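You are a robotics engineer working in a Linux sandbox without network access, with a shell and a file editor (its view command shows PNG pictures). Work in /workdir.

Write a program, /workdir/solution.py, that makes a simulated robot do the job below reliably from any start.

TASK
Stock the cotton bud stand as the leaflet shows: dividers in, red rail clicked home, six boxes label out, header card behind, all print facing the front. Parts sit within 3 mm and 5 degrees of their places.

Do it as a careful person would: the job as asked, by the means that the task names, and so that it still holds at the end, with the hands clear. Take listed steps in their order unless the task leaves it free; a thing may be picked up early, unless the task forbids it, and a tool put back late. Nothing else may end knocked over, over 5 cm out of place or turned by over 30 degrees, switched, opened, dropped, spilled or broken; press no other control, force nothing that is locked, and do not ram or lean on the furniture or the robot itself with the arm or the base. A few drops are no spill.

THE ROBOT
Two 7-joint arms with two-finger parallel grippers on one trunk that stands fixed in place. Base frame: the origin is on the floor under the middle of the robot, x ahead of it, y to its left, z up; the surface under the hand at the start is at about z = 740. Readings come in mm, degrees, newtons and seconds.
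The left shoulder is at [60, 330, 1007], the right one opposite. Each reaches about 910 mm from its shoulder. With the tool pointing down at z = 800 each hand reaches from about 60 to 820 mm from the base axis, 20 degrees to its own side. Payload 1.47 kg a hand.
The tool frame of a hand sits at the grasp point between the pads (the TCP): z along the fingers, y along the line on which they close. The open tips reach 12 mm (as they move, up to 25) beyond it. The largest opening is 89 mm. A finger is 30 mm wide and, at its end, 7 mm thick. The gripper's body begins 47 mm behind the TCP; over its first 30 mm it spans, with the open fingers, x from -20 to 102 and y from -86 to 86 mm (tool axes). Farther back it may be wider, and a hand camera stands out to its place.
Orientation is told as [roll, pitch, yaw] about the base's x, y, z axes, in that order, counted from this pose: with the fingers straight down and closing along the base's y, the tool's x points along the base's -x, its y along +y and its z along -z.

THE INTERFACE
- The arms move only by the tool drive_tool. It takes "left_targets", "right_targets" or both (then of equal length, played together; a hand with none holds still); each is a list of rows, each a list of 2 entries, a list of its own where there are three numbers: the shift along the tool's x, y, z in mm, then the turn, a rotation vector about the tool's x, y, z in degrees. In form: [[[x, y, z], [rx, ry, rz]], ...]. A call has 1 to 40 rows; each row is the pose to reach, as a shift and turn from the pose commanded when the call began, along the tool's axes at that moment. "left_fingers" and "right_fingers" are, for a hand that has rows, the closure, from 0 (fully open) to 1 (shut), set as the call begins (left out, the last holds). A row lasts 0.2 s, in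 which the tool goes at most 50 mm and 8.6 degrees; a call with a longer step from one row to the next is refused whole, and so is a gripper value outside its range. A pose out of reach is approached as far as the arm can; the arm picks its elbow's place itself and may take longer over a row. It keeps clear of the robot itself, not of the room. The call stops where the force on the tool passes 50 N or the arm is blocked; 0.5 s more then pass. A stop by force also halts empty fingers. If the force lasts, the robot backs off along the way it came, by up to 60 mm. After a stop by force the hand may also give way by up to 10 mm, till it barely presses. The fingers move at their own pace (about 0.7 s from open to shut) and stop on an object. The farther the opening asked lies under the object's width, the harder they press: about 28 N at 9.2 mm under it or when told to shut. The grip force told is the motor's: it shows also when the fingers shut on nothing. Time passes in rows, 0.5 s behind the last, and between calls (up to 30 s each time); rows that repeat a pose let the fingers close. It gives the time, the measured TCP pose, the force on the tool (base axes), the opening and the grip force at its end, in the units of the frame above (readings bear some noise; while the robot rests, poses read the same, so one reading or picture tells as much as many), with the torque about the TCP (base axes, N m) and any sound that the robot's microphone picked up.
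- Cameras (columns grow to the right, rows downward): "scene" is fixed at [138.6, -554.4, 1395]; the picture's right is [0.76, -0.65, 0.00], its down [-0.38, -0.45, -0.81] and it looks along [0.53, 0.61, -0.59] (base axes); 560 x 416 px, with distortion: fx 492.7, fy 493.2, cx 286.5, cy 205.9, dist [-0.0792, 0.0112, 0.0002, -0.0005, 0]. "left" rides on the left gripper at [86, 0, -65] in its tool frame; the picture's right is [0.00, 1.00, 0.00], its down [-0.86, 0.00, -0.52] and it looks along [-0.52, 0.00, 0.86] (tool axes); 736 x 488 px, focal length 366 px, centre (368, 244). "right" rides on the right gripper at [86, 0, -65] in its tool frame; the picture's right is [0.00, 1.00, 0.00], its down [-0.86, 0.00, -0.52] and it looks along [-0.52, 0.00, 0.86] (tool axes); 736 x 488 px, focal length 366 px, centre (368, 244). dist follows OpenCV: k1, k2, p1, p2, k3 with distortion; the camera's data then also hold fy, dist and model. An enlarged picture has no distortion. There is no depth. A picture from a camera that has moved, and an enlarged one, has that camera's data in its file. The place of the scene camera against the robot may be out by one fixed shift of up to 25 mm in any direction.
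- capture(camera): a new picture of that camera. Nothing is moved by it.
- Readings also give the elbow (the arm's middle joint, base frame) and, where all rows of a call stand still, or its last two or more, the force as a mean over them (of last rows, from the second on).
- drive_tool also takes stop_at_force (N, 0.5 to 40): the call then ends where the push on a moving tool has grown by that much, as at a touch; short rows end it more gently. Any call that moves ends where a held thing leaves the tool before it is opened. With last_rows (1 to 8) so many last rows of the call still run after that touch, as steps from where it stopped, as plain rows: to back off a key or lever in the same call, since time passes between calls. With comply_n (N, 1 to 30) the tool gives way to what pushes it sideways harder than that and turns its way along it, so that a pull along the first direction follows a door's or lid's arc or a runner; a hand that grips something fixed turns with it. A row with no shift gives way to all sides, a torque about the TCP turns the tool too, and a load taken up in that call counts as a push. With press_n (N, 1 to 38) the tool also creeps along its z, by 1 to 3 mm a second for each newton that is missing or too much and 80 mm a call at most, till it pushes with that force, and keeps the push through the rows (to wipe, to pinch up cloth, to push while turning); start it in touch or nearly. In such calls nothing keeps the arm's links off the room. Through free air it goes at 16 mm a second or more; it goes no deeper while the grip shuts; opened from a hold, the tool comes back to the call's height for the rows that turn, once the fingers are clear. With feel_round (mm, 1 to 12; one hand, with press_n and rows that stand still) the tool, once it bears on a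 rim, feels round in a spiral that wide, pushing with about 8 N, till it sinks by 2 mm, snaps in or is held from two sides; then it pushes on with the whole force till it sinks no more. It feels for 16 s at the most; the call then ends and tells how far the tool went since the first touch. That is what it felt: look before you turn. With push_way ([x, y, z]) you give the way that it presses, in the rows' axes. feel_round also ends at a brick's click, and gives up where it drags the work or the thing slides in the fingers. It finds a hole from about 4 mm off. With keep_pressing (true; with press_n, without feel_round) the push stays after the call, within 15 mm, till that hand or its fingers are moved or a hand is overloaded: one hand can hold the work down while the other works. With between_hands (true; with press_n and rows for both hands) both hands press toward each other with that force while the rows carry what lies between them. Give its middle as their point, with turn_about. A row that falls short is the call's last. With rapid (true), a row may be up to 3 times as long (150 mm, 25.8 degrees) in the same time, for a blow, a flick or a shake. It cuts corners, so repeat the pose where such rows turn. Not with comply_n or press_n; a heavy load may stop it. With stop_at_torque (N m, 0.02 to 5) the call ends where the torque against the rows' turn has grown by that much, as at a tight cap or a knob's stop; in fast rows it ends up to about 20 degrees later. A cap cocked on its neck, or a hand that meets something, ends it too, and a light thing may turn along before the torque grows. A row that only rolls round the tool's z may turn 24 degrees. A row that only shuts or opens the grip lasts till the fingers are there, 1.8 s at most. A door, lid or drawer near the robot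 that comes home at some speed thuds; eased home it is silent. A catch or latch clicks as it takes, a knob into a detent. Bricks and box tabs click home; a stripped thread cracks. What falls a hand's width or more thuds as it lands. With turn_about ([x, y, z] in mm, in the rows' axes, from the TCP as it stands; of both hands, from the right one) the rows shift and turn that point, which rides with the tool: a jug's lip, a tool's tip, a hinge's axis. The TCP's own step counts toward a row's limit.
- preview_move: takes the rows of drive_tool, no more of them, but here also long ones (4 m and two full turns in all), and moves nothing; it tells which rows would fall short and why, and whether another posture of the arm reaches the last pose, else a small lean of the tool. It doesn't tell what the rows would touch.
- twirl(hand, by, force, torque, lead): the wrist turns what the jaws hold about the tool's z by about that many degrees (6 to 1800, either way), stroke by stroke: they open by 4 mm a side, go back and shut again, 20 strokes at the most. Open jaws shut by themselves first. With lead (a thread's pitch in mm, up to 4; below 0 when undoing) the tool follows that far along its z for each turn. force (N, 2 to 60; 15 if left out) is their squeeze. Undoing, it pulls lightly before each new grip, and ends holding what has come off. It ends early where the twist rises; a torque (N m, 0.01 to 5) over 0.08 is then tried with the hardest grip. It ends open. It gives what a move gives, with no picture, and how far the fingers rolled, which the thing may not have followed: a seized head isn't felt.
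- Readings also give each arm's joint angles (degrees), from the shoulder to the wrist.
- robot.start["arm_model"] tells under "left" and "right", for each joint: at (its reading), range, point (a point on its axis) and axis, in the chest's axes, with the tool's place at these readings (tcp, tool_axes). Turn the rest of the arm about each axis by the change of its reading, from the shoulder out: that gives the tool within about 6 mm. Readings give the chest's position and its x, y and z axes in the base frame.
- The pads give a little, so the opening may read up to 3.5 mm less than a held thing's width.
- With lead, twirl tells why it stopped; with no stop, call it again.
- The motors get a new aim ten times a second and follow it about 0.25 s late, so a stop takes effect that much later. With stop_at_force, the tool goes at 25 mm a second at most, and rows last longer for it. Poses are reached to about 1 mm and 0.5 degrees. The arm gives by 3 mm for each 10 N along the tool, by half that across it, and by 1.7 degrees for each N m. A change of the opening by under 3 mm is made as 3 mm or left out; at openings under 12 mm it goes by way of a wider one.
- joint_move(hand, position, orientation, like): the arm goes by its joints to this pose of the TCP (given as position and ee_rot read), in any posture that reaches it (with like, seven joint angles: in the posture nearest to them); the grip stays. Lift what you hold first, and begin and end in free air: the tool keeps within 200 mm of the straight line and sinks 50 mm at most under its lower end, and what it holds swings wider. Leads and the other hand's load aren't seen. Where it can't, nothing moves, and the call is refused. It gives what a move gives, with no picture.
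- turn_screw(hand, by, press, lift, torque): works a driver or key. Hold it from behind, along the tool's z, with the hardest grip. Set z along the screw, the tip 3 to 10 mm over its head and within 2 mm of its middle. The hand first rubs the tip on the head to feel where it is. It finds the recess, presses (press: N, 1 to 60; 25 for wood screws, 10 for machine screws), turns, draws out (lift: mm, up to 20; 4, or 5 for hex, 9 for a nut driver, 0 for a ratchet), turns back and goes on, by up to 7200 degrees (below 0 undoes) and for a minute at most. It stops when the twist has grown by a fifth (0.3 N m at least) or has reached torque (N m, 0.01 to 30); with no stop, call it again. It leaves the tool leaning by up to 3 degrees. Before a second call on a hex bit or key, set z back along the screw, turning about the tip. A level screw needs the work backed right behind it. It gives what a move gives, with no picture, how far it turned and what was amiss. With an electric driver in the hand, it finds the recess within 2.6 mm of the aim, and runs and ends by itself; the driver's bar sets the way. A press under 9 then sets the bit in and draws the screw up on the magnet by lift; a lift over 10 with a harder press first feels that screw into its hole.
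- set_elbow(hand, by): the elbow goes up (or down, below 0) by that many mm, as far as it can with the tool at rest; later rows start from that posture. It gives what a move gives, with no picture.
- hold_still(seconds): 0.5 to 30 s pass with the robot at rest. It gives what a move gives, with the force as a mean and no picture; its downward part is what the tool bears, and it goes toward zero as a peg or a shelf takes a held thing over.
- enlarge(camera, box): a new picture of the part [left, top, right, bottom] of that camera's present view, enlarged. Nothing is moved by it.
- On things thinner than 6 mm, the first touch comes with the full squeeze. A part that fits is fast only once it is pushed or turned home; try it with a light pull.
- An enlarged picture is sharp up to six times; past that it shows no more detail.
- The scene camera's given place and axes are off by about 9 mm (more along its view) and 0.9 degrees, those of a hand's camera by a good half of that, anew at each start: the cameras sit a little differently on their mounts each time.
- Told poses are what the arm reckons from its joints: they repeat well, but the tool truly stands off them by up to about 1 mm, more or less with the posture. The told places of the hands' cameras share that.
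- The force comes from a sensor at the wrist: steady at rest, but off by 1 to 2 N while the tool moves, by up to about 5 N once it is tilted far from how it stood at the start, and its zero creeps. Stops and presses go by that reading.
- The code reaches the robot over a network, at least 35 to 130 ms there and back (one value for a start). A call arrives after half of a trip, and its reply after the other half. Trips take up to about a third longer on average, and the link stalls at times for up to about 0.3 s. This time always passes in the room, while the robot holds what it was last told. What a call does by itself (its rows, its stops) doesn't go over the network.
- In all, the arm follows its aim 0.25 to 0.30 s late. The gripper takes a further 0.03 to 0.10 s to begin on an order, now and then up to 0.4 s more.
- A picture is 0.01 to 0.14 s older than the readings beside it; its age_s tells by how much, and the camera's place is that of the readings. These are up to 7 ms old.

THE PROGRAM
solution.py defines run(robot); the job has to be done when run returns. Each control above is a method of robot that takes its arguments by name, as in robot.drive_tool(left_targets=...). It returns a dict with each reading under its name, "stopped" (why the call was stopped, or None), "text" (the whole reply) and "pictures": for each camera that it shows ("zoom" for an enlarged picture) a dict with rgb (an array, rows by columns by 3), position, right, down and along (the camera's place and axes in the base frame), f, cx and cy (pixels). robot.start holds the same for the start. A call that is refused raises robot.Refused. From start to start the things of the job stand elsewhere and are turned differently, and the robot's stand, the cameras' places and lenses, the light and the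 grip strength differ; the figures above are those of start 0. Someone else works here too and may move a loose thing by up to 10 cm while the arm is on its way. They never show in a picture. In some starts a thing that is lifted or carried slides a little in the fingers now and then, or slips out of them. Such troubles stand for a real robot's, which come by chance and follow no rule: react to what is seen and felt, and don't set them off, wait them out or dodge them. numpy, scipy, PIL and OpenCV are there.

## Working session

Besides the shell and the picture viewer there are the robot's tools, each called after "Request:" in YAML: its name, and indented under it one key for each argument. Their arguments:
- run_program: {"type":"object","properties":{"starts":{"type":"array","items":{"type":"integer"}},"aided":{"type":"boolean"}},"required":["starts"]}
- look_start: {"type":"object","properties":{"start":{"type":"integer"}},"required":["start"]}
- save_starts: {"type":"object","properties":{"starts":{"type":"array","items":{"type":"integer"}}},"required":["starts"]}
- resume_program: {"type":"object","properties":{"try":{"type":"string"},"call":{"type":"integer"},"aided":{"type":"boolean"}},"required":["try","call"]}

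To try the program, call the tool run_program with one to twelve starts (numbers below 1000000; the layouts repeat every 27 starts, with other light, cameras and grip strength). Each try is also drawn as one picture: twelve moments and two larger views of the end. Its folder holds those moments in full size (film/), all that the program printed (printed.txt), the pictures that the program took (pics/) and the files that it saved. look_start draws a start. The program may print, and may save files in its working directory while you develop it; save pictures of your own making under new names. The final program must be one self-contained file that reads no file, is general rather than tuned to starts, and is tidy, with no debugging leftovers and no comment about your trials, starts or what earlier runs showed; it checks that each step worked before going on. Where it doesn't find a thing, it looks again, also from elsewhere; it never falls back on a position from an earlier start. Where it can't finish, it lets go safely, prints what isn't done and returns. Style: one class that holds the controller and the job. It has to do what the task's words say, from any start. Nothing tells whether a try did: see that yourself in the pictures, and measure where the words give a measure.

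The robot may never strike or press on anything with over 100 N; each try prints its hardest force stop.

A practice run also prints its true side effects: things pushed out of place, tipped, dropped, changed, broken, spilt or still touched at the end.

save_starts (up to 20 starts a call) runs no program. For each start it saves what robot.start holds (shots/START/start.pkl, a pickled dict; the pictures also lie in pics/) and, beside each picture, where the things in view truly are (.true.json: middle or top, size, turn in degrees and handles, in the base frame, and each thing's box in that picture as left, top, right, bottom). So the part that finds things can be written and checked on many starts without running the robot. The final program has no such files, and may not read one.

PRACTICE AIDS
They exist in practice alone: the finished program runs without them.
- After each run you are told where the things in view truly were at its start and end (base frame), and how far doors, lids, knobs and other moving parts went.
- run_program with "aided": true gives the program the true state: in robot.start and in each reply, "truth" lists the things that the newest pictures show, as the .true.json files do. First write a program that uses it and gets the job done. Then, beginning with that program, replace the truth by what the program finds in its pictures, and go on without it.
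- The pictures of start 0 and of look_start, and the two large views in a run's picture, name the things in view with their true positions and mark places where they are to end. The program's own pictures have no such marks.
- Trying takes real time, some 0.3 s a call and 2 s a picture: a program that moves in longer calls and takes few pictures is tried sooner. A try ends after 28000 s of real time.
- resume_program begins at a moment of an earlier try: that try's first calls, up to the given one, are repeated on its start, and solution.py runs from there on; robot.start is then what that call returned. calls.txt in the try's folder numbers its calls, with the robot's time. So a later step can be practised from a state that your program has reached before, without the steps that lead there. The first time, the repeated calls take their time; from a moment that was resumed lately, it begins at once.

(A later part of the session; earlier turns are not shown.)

```bash
cd /workdir && cat src/g_mending.py
```

```text
    # ---- Finding what was moved or fell ----

    def lay(self, part, pose):
        """Notes where a part was let go or found, away from its rest."""
        standing = part.kind == 'box' and pose[2, 2] > 0.998 and abs(pose[2, 3] - TABLE) < 3
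        vars(part).update(vars(self.thing(part.kind, pose, part.name)))
        if not standing:
            steep = np.abs(pose[2, :3])
            vars(part).update(astray=True, pivot=part.model.middle, slack=np.r_[4 - 3.5 * steep, 0.15 + 3.85 * steep])

    def back_off(self):
        """Lets things come to rest, and raises a hand that is down among them."""
        self.settle(1.5)
        for hand in HANDS:
            mover, around = self.traveller(hand).bulk, self.obstacles(hand)
            if self.tool(hand)[2, 3] < TABLE + 230:
                for way in (60 * Z, -40 * self.tool(hand)[:3, 2]):
                    tools = between(self.aimed[hand], shift(*way) @ self.tool(hand), 10, 5)
                    if clearance(mover, tools, around) > min(clearance(mover, [self.tool(hand)], around) - 1.5, 3):
                        self.play(hand, tools, touch=8)
                        break

    def circle(self, target, round_):
        """Views of a place from all sides that the nearer free hand gets to."""
        hand = 'left' if target[1] > self.things['stand'].pose[1, 3] - 60 else 'right'
        hand = OTHER[hand] if self.holds(hand) else hand
        self.watch(OTHER[hand])
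        self.fingers(hand, FULL_OPENING)
        views = []
        for bearing, out in ((-110, 200), (-50, 210), (10, 230), (65, 210), (125, 170), (0, 20)):
            eye = target + carry(turn(Z, -SIDE[hand] * (bearing + 25 * round_)), (-out, 0, 350 - out / 3))
            with suppress(RuntimeError):
                views.append(self.look(hand, target, eye + 70 * (round_ % 2) * Z, 180))
        if len(views) < 3:
            raise RuntimeError(f'the {hand} camera has too few places to look from')
        return views

    def review(self, views):
        """Follows the things that have moved a little; gives those that no longer show where they were."""
        missed = []
        for thing in self.things.values():
            if thing.lost or thing.kind == 'leaflet' or self.held and self.held.part is thing:
                continue
            seen = moved(thing)
            self.fit([seen], views)
            if seen.count > 200:
                if seen.score < 0.65:
                    seen, = self.refine([thing], views, 20, 9)
                if seen.score > 0.6:
                    thing.pose = seen.pose
                else:
                    missed.append(thing)
        return missed

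    def fits_in(self, group):
        """Whether things, as found, stay out of all the others; the stand has slots and so is let be."""
        names = [thing.name for thing in group]
        others = [other for other in self.things.values() if not other.lost and other.name not in names]
        return all(distance(centre(thing), solids_of(others)) > 0 and clearance(thing.model, [thing.pose], joined(
            [(other.model, other.pose) for other in others if other.kind != 'stand'])) > -4 for thing in group)

    def find_slid(self, thing, views):
        """Looks for a thing, with its rest, standing nearby on the table; tells whether it is there."""
        base = levelled(thing.pose)
        x, y = base[:2, 3]
        if thing.kind == 'box':
            group, yaws = [self.thing('box', name=thing.name)], np.arange(0, 360, 10)
        else:
            group = [moved(each, inv(base)) for each in self.group(thing)]
            yaws = np.degrees(np.arctan2(base[1, 0], base[0, 0])) + np.arange(-30, 31, 3)
        for copies in self.search(group, views, ((x - 150, x + 150), (y - 150, y + 150)), yaws):
            self.note('slid?', *copies)
            if (all(copy.score > 0.68 and copy.count > 80 for copy in copies) and self.fits_in(copies)
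                    and self.right_way_round(copies[0], views)[2, 2] > 0):
                for copy in self.seat(copies, views):
                    vars(self.things[copy.name]).update(vars(copy), lost=False, sought=0)
                return True
        return False

    @staticmethod
    def segments(view):
        """The straight edges in a view, each as the pixels of its ends."""
        red, green, _ = cv2.split(view.image)
        detector = cv2.createLineSegmentDetector(cv2.LSD_REFINE_STD, 0.8, 0.8, 1.2)
        found = [detector.detect(np.clip(channel, 0, 255).astype(np.uint8))[0]
                 for channel in (190 * np.sqrt(view.image.mean(2)), 128 + 80 * (red - green))]
        ends = np.vstack([each for each in found if each is not None]).reshape(-1, 2, 2) + 0.125
        return ends[np.linalg.norm(ends[:, 1] - ends[:, 0], axis=1) > 16]

    @staticmethod
    def crossings(views, segments):
        """The stretches of line over the table that a segment of one view and one of another would share."""
        eyes = [view.camera[:3, 3] for view in views]
        rays = [np.dstack([(ends - view.centre) / view.f, np.ones((len(ends), 2))]) @ view.camera[:3, :3].T
                for view, ends in zip(views, segments)]
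        planes, found = [unit(np.cross(ray[:, 0], ray[:, 1])) for ray in rays], []
        for i, j in combinations(range(len(views)), 2):
            a, b = np.nonzero(np.abs(planes[i] @ planes[j].T) < 0.94)
            along, ends = unit(np.cross(planes[i][a], planes[j][b]))[:, None], []
            for own, other, ray, plane in ((i, j, rays[i][a], planes[j][b]), (j, i, rays[j][b], planes[i][a])):
                depth = (plane @ (eyes[other] - eyes[own]))[:, None] / ((ray * plane[:, None]).sum(2) + 1e-9)
                ends.append(eyes[own] + ray * depth[..., None])
            spans = np.sort(((ends - ends[0][:, :1]) * along).sum(3), axis=2)
            shared = np.column_stack([spans[..., 0].max(0), spans[..., 1].min(0)])
            lines = ends[0][:, :1] + shared[..., None] * along
            found.append(lines[(np.diff(shared)[:, 0] > np.maximum(14, 0.3 * np.ptp(spans, axis=(0, 2))))
                               & (np.abs(lines - (600, 0, TABLE + 116)) < (420, 750, 115)).all((1, 2))])
        return np.vstack(found)

    def strokes(self, views):
        """The straight edges in space that three views or more agree on and no known thing explains."""
        segments = [self.segments(view) for view in views]
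        lines = self.crossings(views, segments)
        nearest, agreement = np.zeros((2, len(lines), len(views)))
        for (k, ends), first in product(enumerate(segments), range(0, len(lines), 1000)):
            some, along = slice(first, first + 1000), ends[:, 1] - ends[:, 0]
            pixels = np.float32(self.project(views[k], lines[some])[0].transpose(1, 0, 2))
            u, v = (pixels @ np.float32(axis.T) - np.float32((ends[:, 0] * axis).sum(1))
                    for axis in (unit(along), unit(along[:, ::-1] * (-1, 1))))
            overlap = np.minimum(u.max(0), np.linalg.norm(along, axis=1)) - np.maximum(u.min(0), 0)
            match = np.clip(2 * overlap / (np.abs(u[0] - u[1]) + 1), 0, 1) / (1 + (v ** 2).sum(0) ** 2 / 9)
            nearest[some, k], agreement[some, k] = match.argmax(1), match.max(1)
        worth = (agreement.sum(1) - 2) * np.linalg.norm(lines[:, 1] - lines[:, 0], axis=1) ** 0.25
        solids, used, chosen = self.screens([]), set(), []
        for i in np.argsort(-worth)[:(agreement.sum(1) > 2.6).sum()]:
            own = {(k, nearest[i, k]) for k in np.nonzero(agreement[i] > 0.45)[0]} - used
            if len(own) > 2:
                used |= own
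                if np.median(distance(np.linspace(*lines[i], 7), solids)) > 2.2:
                    chosen.append(i)
        return lines[chosen]

    @staticmethod
    def angles(lines):
        """For each two lines at an angle: a frame where they pass, and their angle, gap and extents from there."""
        frames, measures = [], []
        for (p, p_end), (q, q_end) in product(lines, lines):
            a, b = unit(p_end - p), unit(q_end - q)
            if abs(a @ b) < 0.87:
                normal = unit(np.cross(a, b))
                s, t, apart = np.linalg.solve(np.column_stack([a, -b, normal]), q - p)
                frames.append(frame(a, np.cross(normal, a), normal, p + s * a + apart / 2 * normal))
                measures.append((np.degrees(np.arccos(a @ b)), apart, s, t, (p_end - p) @ a - s, (q_end - q) @ b - t))
        return np.reshape(frames, (-1, 4, 4)), np.reshape(measures, (-1, 6))

    def guesses(self, model, lines):
        """The poses in which two edges of a shape cover two of these lines, those first that cover more."""
        frames, measures = self.angles(np.vstack([model.lines, model.lines[:, ::-1]]))
        poses = [frames[:0]]
        for seen, measure in zip(*self.angles(lines[:110])):
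            spare = measures - measure
            poses.append(seen @ inv(frames[(np.abs(spare[:, :2]) < (4, 2.5)).all(1) & (spare[:, 2:] > -7).all(1)]))
        poses = np.concatenate(poses)
        poses = poses[(poses[:, 2, :3] @ model.corners.T).min(1) + poses[:, 2, 3] > TABLE - 4]
        if not len(poses):
            return poses
        rounded = np.c_[poses[:, :3] @ (*model.middle, 1) / 4, poses[:, :3, :2].reshape(-1, 6) * 12].round()
        poses = poses[np.unique(rounded, axis=0, return_index=True)[1]]
        seen, own = (np.vstack([np.linspace(a, b, int(np.linalg.norm(b - a) / step) + 2) for a, b in each])
                     for each, step in ((lines, 5), (model.lines, 12)))
        misses = KDTree(seen).query([carry(pose, own) for pose in poses], distance_upper_bound=4)[0]
        return poses[np.argsort(-np.clip(4.5 - misses, 0, 2).sum(1))]

    def find_fallen(self, thing, views):
        """Looks for a thing that may lie or lean anyhow; tells whether it is there."""
        model, solids, rated, found = thing.model, self.screens([]), [], []
        core = model.middle + 0.85 * (model.rims[::3] - model.middle)
        free = (pose for pose in self.guesses(model, self.strokes(views))
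                if distance(carry(pose, core), solids).min() > -8)
        for pose in islice(free, 250):
            guess = moved(thing, pose=pose, pivot=model.middle, slack=FREE)
            rated.append((self.scan([guess], views, shift(*centre(guess)), np.zeros((1, 2)), [0], 0, solids), guess))
        for _, guess in sorted(rated, key=lambda each: -each[0][0][0]):
            if len(found) < 12 and all(max(gap(guess.pose, other.pose)) > 6 for other in found):
                self.fit([guess], views, (6, 4, 3))
                guess.pose = self.right_way_round(guess, views, 0.1)
                self.fit([guess], views, (4, 3, 2, 2))
                found.append(guess)
        for guess in sorted(found, key=lambda guess: -guess.score * guess.count / (guess.count + 100)):
            self.note('fallen?', guess)
            if guess.score > 0.64 and guess.count > 150 and self.fits_in([guess]):
                self.lay(thing, guess.pose)
                return True
        return False

    def locate(self, thing, views):
        """Finds a lost thing in the views: in its place after all, slid along the table, or fallen."""
        for slot in self.slots:
            if slot.part is thing and self.admit(slot, views):
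                return True
        standing = thing.kind == 'box' or not thing.astray
        found = standing and self.find_slid(thing, views) or thing.kind != 'stand' and self.find_fallen(thing, views)
        for slot in self.slots:
            if found and slot.part is thing:
                slot.part = None
        return found

    def sort_out(self, thing, views):
        """Finds a lost thing and what it may have knocked about; tells whether the thing itself is found."""
        doubtful = [other for other in self.review(views) if other.kind != 'stand']
        for other in doubtful:
            other.lost = True
        found = self.locate(thing, views)
        for other in doubtful:
            other.lost = False
        for other in self.review(views):
            other.lost = True
            self.locate(other, views)
            other.lost = False
        return found

    def find_again(self, thing):
        """Looks for a lost thing, each time from or at another place."""
        around = ((0, 0), (0, 0), (-170, 0), (-40, 190), (-40, -190))[thing.sought % 5]
        views = self.circle(np.r_[centre(thing)[:2] + around, TABLE + 40], thing.sought)
        thing.sought += 1
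        if not self.sort_out(thing, views):
            raise RuntimeError(f'the {thing.name} is not to be found')

    # ---- Changing the hold ----

    def meeting(self, grasp):
        """Where both hands can hold the held part, the other one with this grasp: each one's pose and posture."""
        giver, part = self.held.hand, self.held.part
        grips = {giver: self.held.grasp, OTHER[giver]: grasp}
        left, right = (grips[hand].tool for hand in HANDS)
        facing = Rotation.align_vectors([(0, -1, -0.8), (0, 1, -0.8), Y], [
            unit(left[:3, 2]), unit(right[:3, 2]), (left - right)[:3, 3] / 200 + 1e-3])[0].as_matrix()
        around = self.obstacles(giver, arm=False)
        for pitch, yaw, ahead in product((-30, 0, -60, 30, -85), (0, 25, -25), (480, 400, 560)):
            pose = (shift(ahead, 0, TABLE + 340) @ turn(Z, yaw) @ turn(Y, pitch) @ frame(*facing.T, 0 * X)
                    @ shift(*-(left + right)[:3, 3] / 2))
            tools = {hand: [pose @ grips[hand].tool @ shift(z=-back) for back in (0, 90)] for hand in HANDS}
            if clearance(part.model, [pose], around, 30) < 30:
                continue
            first = self.posture_for(giver, tools[giver], around)
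            if first is None:
                continue
            beside = joined([(around, np.eye(4)), (self.limb(giver, first, grips[giver].width), np.eye(4))])
            second = self.posture_for(OTHER[giver], tools[OTHER[giver]][::-1], beside)
            if second is not None:
                return (tools[giver][0], first), (tools[OTHER[giver]][1], second)
        return None

    def handovers(self, slot):
        """Grasps for the free hand beside the holding one; last come those that only leave the part's top free."""
        held, taker, ways = self.held, OTHER[self.held.hand], self.ways_into(slot)
        giver = joined([(gripper(held.grasp.width + 14), held.grasp.tool)])
        around = self.obstacles(taker, held.part.name, arm=False)
        options = [grasp for grasp in grasps(slot.kind, True)
                   if grasp.width == held.part.model.thickness and grasp.depth > 12]
        tools = np.array([grasp.tool for grasp in options])
        interim = tools[:, 2, 2] > 0.2
        costs = np.where(interim, 50, self.effort(taker, ways[0], tools)) + [grasp.cost for grasp in options]
        for i in np.argsort(costs)[:np.isfinite(costs).sum()]:
            entry = between(tools[i] @ shift(z=-90), tools[i], 15, 5)
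            if (clearance(gripper(options[i].width + 20), entry, giver, 18) >= 18
                    and (interim[i] or self.way_for(taker, slot.kind, options[i], ways, around, 3))):
                yield options[i]

    def hand_over(self, slot):
        """Passes the held plate to the other hand."""
        giver, part, taker = self.held.hand, self.held.part, OTHER[self.held.hand]
        for grasp in islice(self.handovers(slot), 40):
            meeting = self.meeting(grasp)
            if meeting:
                break
        else:
            raise RuntimeError(f'the {part.name} cannot be handed over')
        self.note('hand over', to_step(self.held.grasp.tool), to_step(grasp.tool))
        self.go_home(taker)
        self.fingers(taker, grasp.width + 20)
        self.travel(giver, *meeting[0])
        self.travel(taker, *meeting[1])
        self.settle()
        self.regard([self.picture(giver), self.picture(taker)])
        held, tool = self.held, part.pose @ grasp.tool
        if gap(self.tool(taker), tool @ shift(z=-90))[1] > 30:
            raise RuntimeError(f'the {part.name} is held another way round')
        take = Record(tools=[tool @ shift(z=-90), tool], opening=grasp.width + 20, way=Record(lean=0))
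        self.move(taker, take.tools[0], pace=6, touch=6)
        self.pinch(taker, part, grasp, take)
        self.let_go(held, held.grasp.width + 14)
        self.go_home(giver)
```

```bash
cd /workdir && cat src/c_vision.py src/d_finding.py
```

```text
    # ---- Pictures ----

    def picture(self, hand, focus=None):
        """A view from a hand at rest, enlarged around the focus points if there are any."""
        tool = self.tool(hand)
        if focus is None:
            shot = self.robot.capture(camera=hand)['pictures'][hand]
        else:
            lens = self.robot.start['pictures'][hand]
            plain = Record(camera=tool @ self.mount[hand], f=lens['f'], centre=(lens['cx'], lens['cy']))
            pixels, size = self.project(plain, focus)[0], np.array(lens['rgb'].shape[1::-1])
            half = size / 2 * np.clip((np.ptp(pixels, axis=0) / size).max() * 1.2, 0.2, 1)
            middle = np.clip((pixels.min(0) + pixels.max(0)) / 2, half, size - half)
            box = np.r_[middle - half, middle + half].round().astype(int).tolist()
            shot = self.robot.enlarge(camera=hand, box=box)['pictures']['zoom']
        white = self.white.setdefault(hand, np.median(shot['rgb'].reshape(-1, 3), axis=0) + 1)
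        other = OTHER[hand]
        hands = [gripper(self.opening(hand)).solids[:9] @ inv(tool),
                 gripper(self.opening(other)).solids @ inv(self.tool(other))]
        return Record(hand=hand, tool=tool, camera=tool @ self.mount[hand], f=shot['f'],
                      centre=np.array([shot['cx'], shot['cy']]) - 0.5,
                      image=(shot['rgb'] / white).astype(np.float32),
                      hands=np.vstack(hands) - (0, 0, 0, 2.0), maps={})

    def look(self, hand, target, eye, spin=0):
        self.aim(hand, np.asarray(target, float), np.asarray(eye, float), spin)
        self.settle()
        return self.picture(hand)

    @staticmethod
    def project(view, points):
        """The pixels of points, and their depths."""
        seen = (points - view.camera[:3, 3]) @ view.camera[:3, :3]
        depth = np.maximum(seen[..., 2], 1)
        return seen[..., :2] / depth[..., None] * view.f + view.centre, depth

    @staticmethod
    def framed(view, pixels, border=4):
        return ((pixels > border) & (pixels < np.array(view.image.shape[1::-1]) - border - 1)).all(-1)

    def screens(self, group):
        """The solids of all known things that are not in a group."""
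        names = [thing.name for thing in group]
        return solids_of(thing for thing in self.things.values() if not thing.lost and thing.name not in names)

    def sight(self, thing, view, solids, stride=1):
        """The edge points of a thing that no solid hides, and how each should look in the view.

        Where both faces of an edge show well, the one that looks more upward is the brighter one;
        but not on a dark thing.
        """
        model, eye, axes = thing.model, view.camera[:3, 3], thing.pose[:3, :3]
        local, sides, colour = model.points[::stride], model.sides[::stride], model.colour[::stride]
        slant = (sides * unit(carry(inv(thing.pose), eye) - local)[:, None]).sum(2).min(1)[:, None]
        crease, across = slant > 0, sides[:, 1] - sides[:, 0]
        fall = np.sign((-across @ axes[2]).round(1)) * (colour != DARK).any(1)
        outward = np.where(crease, across * fall[:, None], model.outward[::stride])
        points = carry(thing.pose, local)
        (pixels, along, across), (depth, _, _) = self.project(view, points + 0.1 * np.array(
            [0 * local, model.along[::stride], outward]) @ axes.T)
        along, across, least = along - pixels, across - pixels, 0.015 * view.f / depth
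        normal = unit(along[:, ::-1] * (-1, 1))
        facing = (normal * across).sum(1)
        keep = (depth > 20) & (np.linalg.norm(along, axis=1) > least) & (np.abs(facing) > least)
        keep[keep] = ~hidden(points[keep], eye, solids)
        return Record(local=local[keep], points=points[keep], pixels=pixels[keep],
                      normal=(normal * np.sign(facing)[:, None])[keep], ridge=model.ridge[::stride][keep],
                      colour=np.where(crease, GREY * (slant > 0.06), colour)[keep])

    def match(self, view, seen, reach):
        """Looks for each edge point within reach pixels across its edge: offsets and strengths."""
        steps = np.arange(-reach - 3, reach + 3.1, 0.5)
        across = seen.pixels[:, None] + seen.normal[:, None] * steps[:, None]
        along = seen.normal[:, None, ::-1] * (-1, 1)
        profile = np.mean([cv2.remap(view.image, (across + k * along).astype(np.float32), None,
                                     cv2.INTER_CUBIC, borderMode=cv2.BORDER_REPLICATE)
                           for k in (-1.5, 0, 1.5)], axis=0)
        slope = -2 * ndimage.gaussian_filter1d(profile, 1.4, axis=1, order=1, mode='nearest')
        bend = -5 * ndimage.gaussian_filter1d(profile, 1.8, axis=1, order=2, mode='nearest')
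        signed = (np.where(seen.ridge[:, None, None], bend, slope) * seen.colour[:, None]).sum(2)
        response = np.where(seen.colour.any(1)[:, None], signed, np.sqrt((slope ** 2).mean(2)))
        response /= 0.3 + 0.7 * profile.mean((1, 2))[:, None]
        before, here, after = response[:, 4:-6], response[:, 5:-5], response[:, 6:-4]
        steps = steps[5:-5]
        peaks = np.where((here >= before) & (here > after) & (here > 0), here, 0)
        best = np.argmax(np.sqrt(peaks) * np.exp(-0.5 * (steps / reach) ** 2), axis=1)
        a, b, c, strength = (v[np.arange(len(best)), best] for v in (before, here, after, peaks))
        offset = steps[best] + np.clip(0.25 * (a - c) / np.minimum(a - 2 * b + c, -1e-6), -0.5, 0.5)
        return offset, strength

    def fit(self, things, views, reaches=(5, 3, 2, 2), loose=None, hints=None):
        """Moves things, and a little the cameras, till the things' edges lie on those in the views.

        Each thing comes with its slack: the spread of six small steps about its pivot. Loose is
        the same for each camera. With hints, one for each view of how the things seem moved in it,
        a step common to all cameras is sought too. Gives the views with their cameras moved. Each
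        thing's score is then the share of its visible edge points that were found.
        """
        loose = [(0.3, 0.06)] * len(views) if loose is None else loose
        spread = np.concatenate([thing.slack for thing in things] + [np.repeat(s, 3) for s in loose]
                                + [np.repeat((8, 1) if hints else (1e-4, 1e-4), 3)])
        steps = np.zeros((len(things) + len(views) + 1, 6))
        origins, cameras = [thing.pose @ shift(*thing.pivot) for thing in things], [v.camera for v in views]
        views = [Record(**vars(view)) for view in views]
        for view, step, hint in zip(views, steps[len(things):], hints or ()):
            step[:] = to_step(inv(hint @ view.camera) @ view.camera)
            view.camera = inv(hint) @ view.camera
        others = self.screens(things)
        for reach in reaches:
            solids = np.vstack([others, solids_of(things)])
            pairs = []
            for (i, thing), (j, view) in product(enumerate(things), enumerate(views)):
                seen = self.sight(thing, view, np.vstack([solids, view.hands]))
                inside = self.framed(view, seen.pixels)
                if inside.any():
                    seen = Record(**{key: value[inside] for key, value in vars(seen).items()})
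                    offset, strength = self.match(view, seen, reach)
                    pairs.append(Record(i=i, j=j, seen=seen, strength=strength,
                                        goal=seen.pixels + seen.normal * offset[:, None]))
            for _ in range(3):
                normal, right = np.diag(spread ** -2.0), -steps.ravel() / spread ** 2
                for pair in pairs:
                    thing, view = things[pair.i], views[pair.j]
                    point = carry(inv(view.camera) @ thing.pose, pair.seen.local)
                    flat, n = point[:, :2] / point[:, 2:], pair.seen.normal
                    pair.miss = ((pair.goal - view.centre - flat * view.f) * n).sum(1)
                    pair.leeway = np.maximum(0.45 * view.f / point[:, 2], 1)
                    pull = np.column_stack([n, -(flat * n).sum(1)]) * view.f / point[:, 2:]
                    own = pull @ view.camera[:3, :3].T @ thing.pose[:3, :3]
                    rows = np.zeros((len(n), len(steps), 6))
                    rows[:, pair.i] = np.c_[own, np.radians(np.cross(pair.seen.local - thing.pivot, own))]
                    rows[:, -1] = rows[:, len(things) + pair.j] = -np.c_[pull, np.radians(np.cross(point, pull))]
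                    rows = rows.reshape(len(n), -1)
                    weight = np.clip(pair.strength / 0.08 - 0.2, 0, 1) / (1 + (pair.miss * 4 / reach) ** 2)
                    normal += rows.T @ (rows * weight[:, None])
                    right += rows.T @ (pair.miss * weight)
                steps += np.linalg.solve(normal, right).reshape(-1, 6)
                for thing, origin, step in zip(things, origins, steps):
                    thing.pose = origin @ from_step(step) @ shift(*-thing.pivot)
                for view, camera, step in zip(views, cameras, steps[len(things):]):
                    view.common = from_step(steps[-1])
                    view.camera = camera @ view.common @ from_step(step)
        for i, thing in enumerate(things):
            found = [(p.strength > 0.02) & (np.abs(p.miss) < p.leeway) for p in pairs if p.i == i]
            thing.count = sum(map(len, found))
            thing.score = sum(map(np.sum, found)) / (thing.count + 5)
        return views

    def printed(self, thing, views):
        """Above zero if the views show a thing's print where it should be, below zero if it is missing."""
        total, solids = 0.0, np.vstack([self.screens([thing]), solids_of([thing])])
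        for view, mark in product(views, thing.model.prints):
            points, eye = carry(thing.pose, mark.points), view.camera[:3, 3]
            pixels = self.project(view, points)[0]
            shown = self.framed(view, pixels) & ~hidden(points, eye, np.vstack([solids, view.hands]))
            shown = shown.reshape(2, -1).all(0)
            if shown.any() and unit(eye - points[0]) @ thing.pose[:3, :3] @ mark.normal > 0.2:
                u, v = pixels.reshape(2, -1, 2)[:, shown].round().astype(int).T
                on, off = view.image[v, u].mean(0)
                contrast = (on - off) @ mark.colour / (0.1 + (on + off).mean() / 2)
                total += shown.mean() * (np.clip(contrast / 0.14, 0, 2) - 1)
        return total

    def right_way_round(self, thing, views, doubt=0.45):
        """A thing's pose, turned over if its print speaks for that by more than the doubt."""
        poses = [thing.pose @ turn(axis, 180, thing.model.middle) for axis in (0 * X, Z, X, Y)]
        return poses[np.argmax([self.printed(moved(thing, pose=pose), views) - doubt * (pose is not poses[0])
                                for pose in poses])]

    @staticmethod
    def edge_maps(view, colour, blur):
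        """For twelve directions, how near each pixel lies to an edge of that colour and direction, up to 120."""
        key = tuple(colour), blur
        if key not in view.maps:
            smooth = cv2.GaussianBlur(view.image, (0, 0), 0.8)
            light = 0.3 + 0.7 * cv2.blur(smooth.mean(2), (7, 7))
            channel = smooth @ (colour if np.any(colour) else GREY).astype(np.float32)
            du, dv = (cv2.Sobel(channel, -1, *order) / -8 / light for order in ((1, 0), (0, 1)))
            maps = []
            for angle in np.radians(np.arange(12) * 30):
                c, s = float(np.cos(angle)), float(np.sin(angle))
                facing = du * c + dv * s
                strength = (facing if np.any(colour) else np.abs(facing)) - np.abs(du * s - dv * c)
                strength = np.clip(strength / 0.05 - 0.1, 0, 1)
                strength = cv2.dilate(strength, np.ones((2 * (blur // 2) + 1,) * 2, np.uint8))
                strength = cv2.GaussianBlur(strength, (0, 0), blur * 0.5)
                maps.append(strength - 0.7 * cv2.blur(strength, (8 * blur + 9,) * 2))
            view.maps[key] = (np.array(maps) * 120).round().astype(np.int8)
        return view.maps[key]

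    def scan(self, things, views, plane, places, angles, step, solids=np.zeros((0, 8, 4))):
        """Tries things as one group at many places and angles in a plane.

        Gives, for the best angles at the best places, a score and the move that brings them there.
        """
        found, middle = [], places.mean(0)
        offsets = (places - middle) @ plane[:3, :2].T
        for angle in angles:
            group = [moved(thing, plane @ shift(*middle) @ turn(Z, angle) @ inv(plane)) for thing in things]
            blocking = np.vstack([solids_of(group), solids])
            total, inside, count = np.zeros(len(places)), np.zeros(len(places)), 0
            for thing, view in product(group, views):
                stride = round(np.sqrt(len(thing.model.points)) / 5)
                seen = self.sight(thing, view, np.vstack([blocking, view.hands]), stride)
                range_to = np.linalg.norm(carry(plane, (*middle, 0)) - view.camera[:3, 3])
                blur = min((1, 2, 3, 5, 8), key=lambda b: abs(b - 0.7 * step * view.f / range_to))
                x, y, z = (np.float32(carry(inv(view.camera), seen.points).T[..., None])
                           + np.float32((offsets @ view.camera[:3, :3]).T[:, None]))
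                scale, (rows, columns) = np.float32(view.f) / np.maximum(z, 1), view.image.shape[:2]
                u, v = ((w * scale + np.float32(c + 0.5)).astype(np.int32) for w, c in zip((x, y), view.centre))
                framed = (u > 4) & (u < columns - 5) & (v > 4) & (v < rows - 5)
                way = np.round(np.degrees(np.arctan2(*seen.normal.T[::-1])) / 30).astype(np.int32) % 12
                cells = ((way[:, None] * rows + v) * columns + u) * framed
                for colour in set(map(tuple, seen.colour)):
                    own = (seen.colour == colour).all(1)
                    total += (self.edge_maps(view, np.array(colour), blur).take(cells[own]) * framed[own]).sum(0)
                inside += framed.sum(0)
                count += len(way)
            scores = total / np.maximum(inside, 0.5 * count + 1)
            best = np.argmax(scores)
            found.append((scores[best], plane @ shift(*places[best]) @ turn(Z, angle) @ inv(plane)))
        scores = np.array([score for score, _ in found])
        peaks = scores == ndimage.maximum_filter1d(scores, 5, mode='nearest')
        return sorted((hit for hit, peak in zip(found, peaks) if peak), key=lambda hit: -hit[0])[:3]

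    # ---- Finding things ----

    @staticmethod
    def thing(kind, pose=np.eye(4), name=None, rest=None):
        """A thing that stands on the table, or in a rest."""
        lean = 2.0 if kind in ('divider', 'card', 'rail') else 0.15
        return Record(name=name or kind, kind=kind, model=SHAPES[kind], pose=pose, rest=rest, lost=False,
                      astray=False, sought=0, count=0, score=0.0, pivot=np.zeros(3),
                      slack=np.array([10, 10, 0.5, lean, 0.15, 5]))

    def group(self, thing):
        """A thing, and with it the rest that it is or stands in, and what else stands in that."""
        rest = thing.rest or thing.name
        return [thing] + [other for other in self.things.values()
                          if other is not thing and rest in (other.name, other.rest)]

    def warm(self, view, points, within):
        """Which points lie, in the view, within so many mm of something wooden, red or yellow."""
        if 'warm' not in view.maps:
            red, _, blue = cv2.split(cv2.blur(view.image, (3, 3)))
            cool = (red - blue < 0.11 * (red + blue + 0.2)).astype(np.uint8)
            view.maps['warm'] = cv2.distanceTransform(cool, cv2.DIST_L2, 3)
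        pixels, depth = self.project(view, points)
        framed = self.framed(view, pixels)
        u, v = (pixels * framed[:, None]).astype(int).T
        return framed & (view.maps['warm'][v, u] < within * view.f / depth)

    def search(self, group, views, area, yaws, mark=None, tries=12):
        """Finds copies of a group of things that stands at the origin, in an area of the table.

        A mark (height, mm) narrows the search to where warm colour shows that near the group's axis.
        """
        hits, plane = [], shift(z=TABLE)
        group = [moved(thing, plane) for thing in group]
        for x, y in product(*(np.arange(low, high, 100) for low, high in area)):
            places = block(np.arange(x, x + 100, 4.0), np.arange(y, y + 100, 4.0), [TABLE + 40])
            aside = [(np.abs(self.project(v, places.mean(0))[0] / v.centre - 1).max(), i) for i, v in enumerate(views)]
            seeing = [views[i] for off, i in sorted(aside)[:2] if off < 1.1]
            if mark and seeing:
                places[:, 2] = TABLE + mark[0]
                places = places[np.any([self.warm(view, places, mark[1]) for view in seeing], axis=0)]
            if seeing and len(places):
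                hits += self.scan(group, seeing, plane, places[:, :2], yaws, 4)
        for view in views:
            view.maps.clear()
        found = [[moved(thing, move) for thing in group] for _, move in sorted(hits, key=lambda hit: -hit[0])[:tries]]
        for copies in found:
            self.fit(copies, views, (6, 4, 3, 2, 2))
        return sorted(found, key=lambda copies: -sum(thing.score for thing in copies))

    def refine(self, group, views, span=9, twist=4, plane=None):
        """Copies of things that stand together, moved by up to span mm if the views show them better so."""
        step = max(1.5, span / 25)
        hits = self.scan(group, views, levelled(group[0].pose) if plane is None else plane, grid(span, step),
                         np.linspace(-twist, twist, 9 if twist < 10 else 25), step, self.screens(group))
        results = []
        for move, bonus in [(np.eye(4), 0.04)] + [(move, 0) for _, move in hits[:2]]:
            copies = [moved(thing, move, slack=np.minimum(thing.slack, (1, 3, 3, 3, 3, 2))) for thing in group]
            self.fit(copies, views, (7, 5, 3, 2, 2))
            results.append((sum(copy.count * (copy.score + bonus - 0.5) for copy in copies), copies))
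        return self.seat(max(results, key=lambda result: result[0])[1], views)

    def lengthwise(self, group, views):
        """A rail's long edges fit anywhere along it; moves it and its rest to where their ends fit too."""
        places, copies = np.outer(np.arange(-130, 131, 2), (1, 0)), []
        for thing in group:
            solids = np.vstack([self.screens(group), solids_of(other for other in group if other is not thing)])
            copies.append(moved(thing, self.scan([thing], views, thing.pose, places, [0], 2, solids)[0][1]))
        self.fit(copies, views, (3, 2, 2))
        return copies if sum(new.score - old.score for new, old in zip(copies, group)) > 0.03 else group

    def seat(self, group, views):
        """Fits once more the parts of a group that stand in a rest, now with their feet in its slots."""
        group = self.lengthwise(group, views) if 'rail' in group[0].kind and len(views) > 1 else group
        rests = {thing.name: thing for thing in group}
        parts = [thing for thing in group if thing.rest in rests]
        for part in parts:
            rest = rests[part.rest].pose
            own = inv(rest) @ part.pose
            slot = np.sign(own[1, 3]) * REST_SLOT * (part.rest == 'card rest')
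            twist = np.degrees(np.arctan(own[1, 0] / own[0, 0]))
            top = carry(part.pose, part.model.corners.max(0) * Z)
            part.pose = upright(rest @ shift(own[0, 3], slot, own[2, 3]) @ turn(Z, -twist) @ frame(*own[:3, :3].T, 0 * X))
            _, aside, high = carry(inv(part.pose), top)
            part.pose = part.pose @ turn(X, -np.degrees(np.arctan2(aside, high)))
            part.slack = part.slack * (1, 0, 1, 1, 1, 0) + (0, 0.2, 0, 0, 0, 0.1)
        if parts:
            self.fit(group, views, (3, 2, 2))
            for part in parts:
                part.slack = part.slack * (1, 0, 1, 1, 1, 0) + (0, 10, 0, 0, 0, 5)
        return group

    def calibrate(self, hand, views):
        """Corrects where a camera sits on its hand, from views of the stand; tells if that worked."""
        stand = self.thing('stand', levelled(self.things['stand'].pose))
        stand.slack[2] = 0.3
        hints = [self.scan([stand], [view], stand.pose, grid(28, 2), np.arange(-4, 4.1), 2)[0][1]
                 for view in views]
        correction = self.fit([stand], views, (10, 8, 6, 5, 4, 3, 2, 2), hints=hints)[0].common
        if stand.score < 0.8:
            return False
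        self.things['stand'] = stand
        self.mount[hand] = self.mount[hand] @ correction
        return True

    def overview(self):
        """Views of the whole table from both hands, from other places after each setback."""
        views = []
        for hand, (ahead, aside, back) in product(HANDS, ((650, 190, (150, -60)), (640, 450, (80, 50)))):
            target = np.array([ahead, aside * SIDE[hand], TABLE])
            eye = target + (-back[0] - 70 * (self.setbacks % 3), (60 * (self.setbacks % 2) - back[1]) * SIDE[hand], 500)
            views.append(self.look(hand, target, eye))
        return views

    def find_stand(self, views):
        """Finds the stand, in each camera's views apart, as the cameras do not agree yet."""
        found = []
        for own in ([view for view in views if view.hand == hand] for hand in HANDS):
            for stand, in self.search([self.thing('stand')], own, ((500, 860), (-200, 300)),
                                      np.arange(-125, -54, 2.5), tries=3):
                self.fit([stand], own, (7, 5, 3, 2, 2), [(5, 1)] * len(own))
                found += [stand] * bool(stand.score > 0.8)
        if not found:
            raise RuntimeError('the stand is not to be seen')
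        self.things['stand'] = max(found, key=lambda stand: (stand.score - 0.7) * stand.count)

    def calibrate_hands(self):
        middle = carry(self.things['stand'].pose, (0, 0, 40))
        for hand in HANDS:
            places = (-110, (-110, 60, 260)), (-35, (-40, -20, 290)), (35, (-160, 120, 230)), (110, (-80, 20, 270))
            if hand not in self.calibrated:
                views = [self.look(hand, middle, middle + np.multiply(eye, (1, SIDE[hand], 1)), spin)
                         for spin, eye in places]
                if not self.calibrate(hand, views):
                    raise RuntimeError(f'the {hand} camera does not show the stand well')
                self.calibrated.append(hand)
                self.watch(hand)

    def watch(self, hand):
        """Puts a hand beside the stand, out of the other one's way, with the stand in its view."""
        middle = carry(self.things['stand'].pose, (0, 0, 50))
        back, aside, up = ((230, 330, 310), (290, 290, 270), (170, 350, 350))[self.setbacks // 2 % 3]
        self.aim(hand, middle, middle + (-back, aside * SIDE[hand], up), 180)
        if self.opening(hand) < 80 and not self.holds(hand):
            self.fingers(hand, FULL_OPENING)

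    def find_parts(self, views):
        """Finds the leaflet, the rests and the parts."""
        def best(group, area, yaws, mark=None, tries=12, least=0.7):
            found = self.search(group, views, area, yaws, mark, tries)
            if not found or found[0][-1].score < least:
                raise RuntimeError(f'the {group[-1].name} is not to be seen')
            self.things.update({thing.name: thing for thing in self.seat(found[0], views)})

        area, (x, y) = ((360, 960), (-560, 740)), self.things['stand'].pose[:2, 3]
        best([self.thing('leaflet')], ((x + 150, x + 350), (y - 130, y + 170)), np.arange(-110, -69, 4), None, 4, 0.45)
        boxes = []
        for box, in self.search([self.thing('box', shift(-20))], views, area, np.arange(0, 360, 12), (76, 4), 30):
            if box.score > 0.65 and distance(centre(box), solids_of(boxes + [self.things['stand']])) > 15:
                boxes.append(moved(box, name=f'box {len(boxes) + 1}'))
        if len(boxes) < 6:
            raise RuntimeError('not all boxes are to be seen')
        self.things.update({box.name: box for box in boxes[:6]})
        for kind, name, pose, yaws, mark in (
                ('rail', 'rail', shift(z=5), np.arange(-180, 0, 2), (20, 8)),
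                ('card', 'card', shift(0, REST_SLOT, 6), np.arange(0, 360, 4), (30, 35)),
                ('divider', 'right divider', shift(z=6), np.arange(0, 360, 5), (30, 15))):
            best([self.thing(kind + ' rest'), self.thing(kind, pose, name, kind + ' rest')], area, yaws, mark)
            self.things[name].pose = self.right_way_round(self.things[name], views, 1.0)
        slot = self.things['card rest'].pose @ shift(0, -REST_SLOT, 6)
        copies = [self.refine([self.thing('divider', slot @ turn(Z, yaw), 'left divider', 'card rest')], views, 3, 1)[0]
                  for yaw in (0, 180)]
        self.things['left divider'] = max(copies, key=lambda copy: copy.score)
        left, right = self.things['card rest'].pose[1, 3] + 140, self.things['divider rest'].pose[1, 3] - 75
        self.fences = [block((280, 1200), (left, 1200), (TABLE, TABLE + 140)),
                       block((280, 1200), (-1200, right), (TABLE, TABLE + 110))]

    def take_stock(self):
        self.things = {}
        views = self.overview()
        self.find_stand(views)
        self.calibrate_hands()
        for view in views:
            view.camera = view.tool @ self.mount[view.hand]
        self.find_parts(views)
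        self.surveyed = True
        self.note(*self.things.values())
```

```bash
cd /workdir && cat dev/rec.py dev/try1.py dev/chaos.py dev/sub.py dev/again.py res.sh ev.sh lg.sh; cat dev/mock.py dev/flat.py
```

```text
import pickle, time, traceback
np.set_printoptions(precision=2, suppress=True, linewidth=200)
class Rec:
    """records every call and reply for offline replay"""
    def __init__(s, robot):
        s.robot = robot; s.Refused = robot.Refused; s.start = robot.start; s.n = 0; s.truth = robot.start.get('truth')
        s.f = open('calls.pkl', 'wb'); pickle.dump(robot.start, s.f); s.log = open('log.txt', 'w')
    def __getattr__(s, name):
        def call(**kw):
            s.n += 1
            try:
                r = getattr(s.robot, name)(**kw)
            except s.Refused as e:
                pickle.dump((name, kw, str(e)), s.f); s.f.flush(); s.say('REFUSED', name, e); raise
            pickle.dump((name, kw, r), s.f); s.f.flush()
            if r.get('truth'): s.truth = r['truth']
            h = kw.get('hand') or kw.get('camera') or ('left' if 'left_targets' in kw else 'right' if 'right_targets' in kw else None)
            if name in ('capture', 'enlarge') or not h: s.say(' ', name, h or '')
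            else:
                extra = [l for l in r['text'].split('\n') if 'heard' in l.lower() or 'click' in l.lower() or 'thud' in l.lower() or 'short' in l.lower()]
                s.say(' ', name, h, 't', r['time_s'], r[h + '_position'], r[h + '_ee_rot'], 'q', [round(a) for a in r[h + '_joint angles']], 'F', r[h + '_wrist_force'], 'w', r[h + '_grip_width'], r[h + '_grip_force'], (r['stopped'] or '')[:70], extra or '')
            return r
        return call
    def say(s, *a):
        print(s.n, *a, file=s.log, flush=True)
def desc(t):
    if isinstance(t, Record) and hasattr(t, 'pose'):
        p = t.pose; e = Rotation.from_matrix(p[:3, :3]).as_euler('xyz', degrees=True)
        return f'[{t.name} {p[:3,3].round(1)} {e.round(1)} s={t.score:.2f} n={t.count}]'
    return round(t, 2) if isinstance(t, float) else t
def snap(s, r, **more):
    pickle.dump(dict({k: v for k, v in vars(s).items() if k not in ('robot', 'note', 'state', 'dropping', 'draw_stand')}, start0=r.start, **more), open(f'snap{r.n}.pkl', 'wb'))
RESUME = None
import os, builtins
cv2.setNumThreads(1)
try:
    import threadpoolctl; threadpoolctl.threadpool_limits(1)
except Exception: pass
class Dev(Stocker):
    def note(s, *a): s.robot.say('#', *map(desc, a))
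    def advance(s):
        snap(s, s.robot)
        try: return super().advance()
        except Exception: s.note(traceback.format_exc(-3)); raise
def begin(robot, cls):
    r = Rec(robot)
    if RESUME:
        d = pickle.load(open(RESUME, 'rb')); r.start = d.pop('start0'); r.n = int(RESUME.split('snap')[1][:-4])
        s = cls(r); vars(s).update(d); s.state = robot.start
        s.settle(); s.aimed = {h: s.tool(h) for h in HANDS}
    else: s = cls(r)
    return s
def run(robot):
    s = begin(robot, Dev)
    try: s.work()
    finally: print('cpu', round(time.process_time()), 'calls', s.robot.n)
PLANS = {0: [3, 7], 1: [5, 8], 2: [4, 6], 3: [6, 8]}
class Chaos(Dev):
    """practice only: lets parts fall on their way"""
    def pass_along(s, hand, route):
        i = sum(slot.sits is not None for slot in s.slots)
        if not (s.holds(hand) and route and i in s.todo): return super().pass_along(hand, route)
        s.todo.remove(i)
        way = [p for a, b in zip(route.out.way, route.out.way[1:]) for p in between(a, b, 15, 6)] + route.tools[1:]
        back = route.into.way[::-1]; way += [p for a, b in zip(back, back[1:]) for p in between(a, b, 15, 6)]
        k = s.rng.integers(1, len(way) + 1); held = s.held
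        s.play(hand, way[:k]); s.held = None
        s.play(hand, (way[k:] + way[-1:] * 3)[:3], opening=held.grasp.width + 8)
        s.note('DROP', held.part, k, len(way)); s.held = held; s.fingers(hand, 0)
def run(robot):
    s = begin(robot, Chaos)
    if not RESUME:
        s.rng = np.random.default_rng(int(abs(s.robot.start['pictures']['scene']['f']) * 1000))
        s.todo = list(PLANS[CHOICE if CHOICE is not None else int(s.rng.integers(4))]); print('drops', s.todo)
    try: s.work()
    finally: print('cpu', round(time.process_time()), 'calls', s.robot.n)
CHOICE = None
def sub(f,a,b,n=1):
    import glob
    f=glob.glob('src/'+f+'_*.py')[0];s=open(f).read()
    assert s.count(a)>=1,(f,a)
    assert n!=1 or s.count(a)==1,(f,a,s.count(a))
    open(f,'w').write(s.replace(a,b))
def between(f,a,b,new):
    import glob
    f=glob.glob('src/'+f+'_*.py')[0];s=open(f).read();i=s.index(a);j=s.index(b,i) if b else len(s)
    open(f,'w').write(s[:i]+new+s[j:])
"""python -m dev.again KINDS WHAT runs... : repeats the logged close looks / measurements / checks with the present code"""
from dev.off import *
import re
T=r'\[([a-z0-9 ]+?) \[([^]]*)\] \[([^]]*)\] s=([\d.]+) n=(\d+)\]'
def things(line): return [Record(name=m[0],pose=frame(*Rotation.from_euler('xyz',np.array(m[2].split(),float),degrees=True).as_matrix().T,np.array(m[1].split(),float)),score=float(m[3]),count=int(m[4])) for m in re.findall(T,line)]
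def load_snap(d,n,start):
    D=pickle.load(open(f'runs/{d}/snap{n}.pkl','rb'));D.pop('start0');s=Stocker(Record(start=start,Refused=ValueError));vars(s).update(D)
    for t in s.things.values(): t.model=SHAPES[t.kind];t.missed=()
    for sl in s.slots:
        if sl.part: sl.part.model=SHAPES[sl.part.kind]
    s.restock();return s
def each(d,kinds,what):
    s0,K=fresh(d);start=s0.robot.start
    sn=sorted(int(f.split('snap')[1][:-4]) for f in glob.glob(f'runs/{d}/snap*.pkl'));hand=tool=None;looked={}
    for line in open(f'runs/{d}/log.txt'):
        w=line.split()
        if len(w)<3 or w[1]!='#': continue
        n=int(w[0])
        if w[2]=='plan':
            hand=re.search(r' (left|right) [\d.]+ ',line).group(1);depth,width=map(float,line.split('[')[0].split()[-2:])
        if w[2] not in('close','measured','check'): continue
        old=things(line);part=old[1] if w[2]=='measured' else old[0]
        if w[2] not in what or not any(k in part.name for k in kinds): continue
        s=load_snap(d,max(m for m in sn if m<n),start)
        if part.name not in s.things: continue
        p=s.things[part.name]
        if w[2]=='close':
            if gap(p.pose,part.pose)[0]>150: continue
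            new=s.refine(s.group(p),[view_at(s,K,n)])[0]
        else:
            if K[n][0]!='enlarge' or K[n-1][0]!='capture': continue
            hand=K[n-1][1]['camera'];V=[view_at(s,K,m) for m in(n-1,n)];feed=list(V);s.picture=lambda *a:feed.pop(0);s.settle=lambda:None
            notes=[];s.note=lambda *a:notes.append(a)
            if w[2]=='measured':
                s.things['stand'].pose=old[0].pose
                step=np.array(line.rsplit('[',1)[1].strip('] \n').split(),float);s.lay(p,part.pose@inv(from_step(step))) if p.astray else None;p.pose=part.pose@inv(from_step(step));p.rest=None
                s.held=Record(hand=hand,part=p,grasp=Record(tool=inv(p.pose)@s.tool(hand),depth=depth,width=width))
                try: s.measure()
                except RuntimeError as e: print('  ',e)
                new=[a for a in notes if a[0]=='measured'][-1][2]
            else:
                slot=next(sl for sl in s.slots if sl.sits is None);slot.part=p;s.lay(p,s.things['stand'].pose@slot.place);s.held=None
                s.sits(slot,s.sight_stand(hand));new=[a for a in notes if a[0]=='check'][-1][1]
        yield n,w[2],part,new,s
if __name__=='__main__':
    kinds,what=sys.argv[1].split(','),sys.argv[2].split(',')
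    for d in sys.argv[3:]:
        d=d.split('/')[-1]
        for n,k,old,new,s in each(d,kinds,what):
            print(d,n,k,old.name,f'{old.score:.2f}/{old.count} -> {new.score:.2f}/{new.count}',to_step(inv(old.pose)@new.pose).round(1),flush=True)
#!/bin/bash
# res.sh run call [tail]: build with resume from snapshot
sed "s#^RESUME = None#RESUME = '/workdir/runs/$1/snap$2.pkl'#" ${3:-dev/try1.py} > /tmp/tail.py; python build.py dev/rec.py /tmp/tail.py
#!/bin/bash
# ev.sh run from to : events only
awk -v a=${2:-0} -v b=${3:-99999} '/^[0-9]/{n=$1} n>=a && n<=b' runs/$1/log.txt | grep -E "# (plan|DROP|fallen|slid\?|close|hand over|stopped|check)|^RuntimeError|^[A-Za-z]*Error" | awk '/slid\?|fallen\?/{k=$1 $3; if(k==p) next; p=k} {print}' | sed -E 's/  +/ /g; s/\[ /[/g; s/RuntimeError: /!! /' | cut -c1-${W:-150}
#!/bin/bash
# lg.sh run from to : compact log
grep -v -E 'hold_still|capture|enlarge' runs/$1/log.txt | awk -v a=${2:-0} -v b=${3:-99999} '$1>=a && $1<=b' | sed -E 's/ q \[[^]]*\]//; s/drive_tool/dr/; s/joint_move/jm/; s/  +/ /g; s/\[ /[/g; s/the force on the tool changed.*/TOUCH/' | cut -c1-${W:-230}
"""planning-only stand-in: hands jump, parts go where planned"""
from dev.off import *
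def put_hand(s,hand,pose,joints,width):
    s.state=dict(s.state);s.state[hand+'_position']=pose[:3,3].tolist();s.state[hand+'_ee_rot']=Rotation.from_matrix(pose[:3,:3]@TOOL_DOWN).as_euler('xyz',degrees=True).tolist()
    s.state[hand+'_joint angles']=np.degrees(joints).tolist();s.state[hand+'_grip_width']=width;s.aimed[hand]=pose
    if s.holds(hand): s.held.part.pose=pose@inv(s.held.grasp.tool)
def g2s(g): return f'w{g.width}d{g.depth:.0f}@{g.tool[:3,3].round().astype(int).tolist()}z{g.tool[:3,2].round(1).tolist()}'.replace(' ','')
def mock(s):
    out=[]
    for h in HANDS: put_hand(s,h,*s.home(h),88)
    def go(hand,goal,posture):
        around=s.obstacles(hand);r=s.route(s.traveller(hand),goal,posture,around)
        if r is None:
            r=s.route(s.traveller(hand),*s.home(hand),around)
            if r is None: raise RuntimeError('no route home')
            put_hand(s,hand,*s.home(hand),s.opening(hand));r=s.route(s.traveller(hand),goal,posture,around);out.append('(via home)')
            if r is None: raise RuntimeError('no route')
        put_hand(s,hand,goal,posture,s.opening(hand))
    def lift(plan):
        h=plan.hand;(s.go_home if plan.part.astray else s.watch)(OTHER[h]);s.state[h+'_grip_width']=plan.take.opening;go(h,plan.take.tools[0],plan.take.posture)
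        s.held=Record(hand=h,part=plan.part,grasp=plan.grasp);plan.part.rest=None
        put_hand(s,h,plan.take.tools[-1],s.follow(h,plan.take.posture,plan.take.tools,s.obstacles(h,arm=False)),plan.grasp.width);out.append(f'take {h[0]} {plan.part.name} {g2s(plan.grasp)} c{plan.cost:.1f}')
    def set_down(put=None):
        h,part=s.held.hand,s.held.part;put=(put and s.way_for_held([put.way])) or s.way_for_held(s.spots(part))
        if put is None: raise RuntimeError('no spot')
        go(h,put.tools[0],put.posture);s.held=None;s.lay(part,put.way.poses[-1]);out.append(f'down {part.pose[:3,3].round()} up{part.pose[2,:3].round(1)}');put_hand(s,h,*s.home(h),88)
    def insert(slot):
        put=s.way_in(slot);h=s.held.hand;go(h,put.tools[0],put.posture);out.append('IN '+h[0]);slot.part=s.things.pop(s.held.part.name);slot.sits=slot.place;s.held=None;s.restock();put_hand(s,h,*s.home(h),88)
    def pinch(h,part,grasp,take):
        s.held=Record(hand=h,part=part,grasp=grasp);put_hand(s,h,take.tools[1],s.solve(h,take.tools[1],s.joints(h)),grasp.width);out.append(f'over {h[0]} {g2s(grasp)}')
    def let_go(held,o):
        p=s.tool(held.hand)@shift(z=-held.grasp.depth-14);put_hand(s,held.hand,p,s.solve(held.hand,p,s.joints(held.hand)),o)
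    def fingers(h,o): s.state[h+'_grip_width']=o
    def slide_card(): s.things['card'].pose=s.things['card rest'].pose@shift(10,20,6.8)@turn(Y,-14.5)@shift(100);out.append('slide')
    def draw_stand():
        stand=s.things['stand'];first=stand.pose;around=joined([(t.model,t.pose) for t in s.things.values() if t is not stand])
        if s.card_stretch(stand.pose)>=WRIST_REACH-11:
            while s.card_stretch(stand.pose)>WRIST_REACH-16 and clearance(SHAPES['stand'],[stand.pose],around)>6 and gap(stand.pose,first)[0]<38: stand.pose=stand.pose@turn(Z,.5,208*X)
            out.append(f'DRAW {gap(stand.pose,first)[0]:.0f} {s.card_stretch(stand.pose):.0f}')
    no=lambda *a,**k:None
    vars(s).update(go_home=lambda h:put_hand(s,h,*s.home(h),s.opening(h)),travel=go,lift=lift,set_down=set_down,insert=insert,pinch=pinch,let_go=let_go,fingers=fingers,settle=no,regard=no,picture=no,move=no,slide_card=slide_card,draw_stand=draw_stand)
    return out
"""random fallen boxes: python -m dev.flat seed..."""
from dev.world import *
from dev.mock import mock
def fallen(seed):
    rng=np.random.default_rng(seed);n=int(rng.integers(27));s=world(n);k=int(rng.integers(3,9));S=s.things['stand']
    s.things['card'].pose=s.things['card rest'].pose@shift(10,20,6.8)@turn(Y,-14.5)@shift(100)
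    boxes=sorted((t for t in s.things.values() if t.kind=='box'),key=lambda t:np.linalg.norm((centre(t)-S.pose[:3,3])*(-1,1,0))+rng.random()*60)
    for sl,t in zip(s.slots[:k],[s.things['divider 1'],s.things['divider 2'],s.things['rail']]+boxes): sl.part=s.things.pop(t.name);sl.sits=sl.place
    s.restock();p=boxes[k-3];a=centre(p);b=carry(S.pose@s.slots[k].place,0*X)
    around=joined([(t.model,t.pose) for t in s.things.values() if t is not p])
    for _ in range(1000):
        c=a+(b-a)*rng.random()+rng.normal(size=3)*50
        R=[turn(X,90),turn(X,-90),turn(X,90),turn(X,-90),turn(Y,90),turn(Y,-90),turn(X,180),np.eye(4)][rng.integers(8)]
        pose=shift(c[0],c[1])@turn(Z,rng.random()*360)@R@shift(*-p.model.middle);pose=shift(z=TABLE-carry(pose,p.model.corners)[:,2].min())@pose
        if clearance(p.model,[pose],around)>1 and distance(carry(pose,p.model.middle),around.solids)>0: break
    s.lay(p,pose);return s,p,n,k,clearance(p.model,[pose],around,60)
if __name__=='__main__':
  for seed in map(int,sys.argv[1:]):
    s,p,n,k,room=fallen(seed);head=f'{seed} L{n} k{k} {centre(p)[:2].round()} up{p.pose[2,:3].round().astype(int)} room{room:.0f}'
    t0=time.time();out=mock(s);s.setbacks=3
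    try: s.fill(s.slots[k])
    except RuntimeError as e: out.append(f'FAIL {e}')
    print(head,f't{time.time()-t0:.0f}',' '.join(o.split()[1]+o.split()[3]+o.split()[-1] if o.startswith('take') else o[:4] if o.startswith('down') else o for o in out),flush=True)
```

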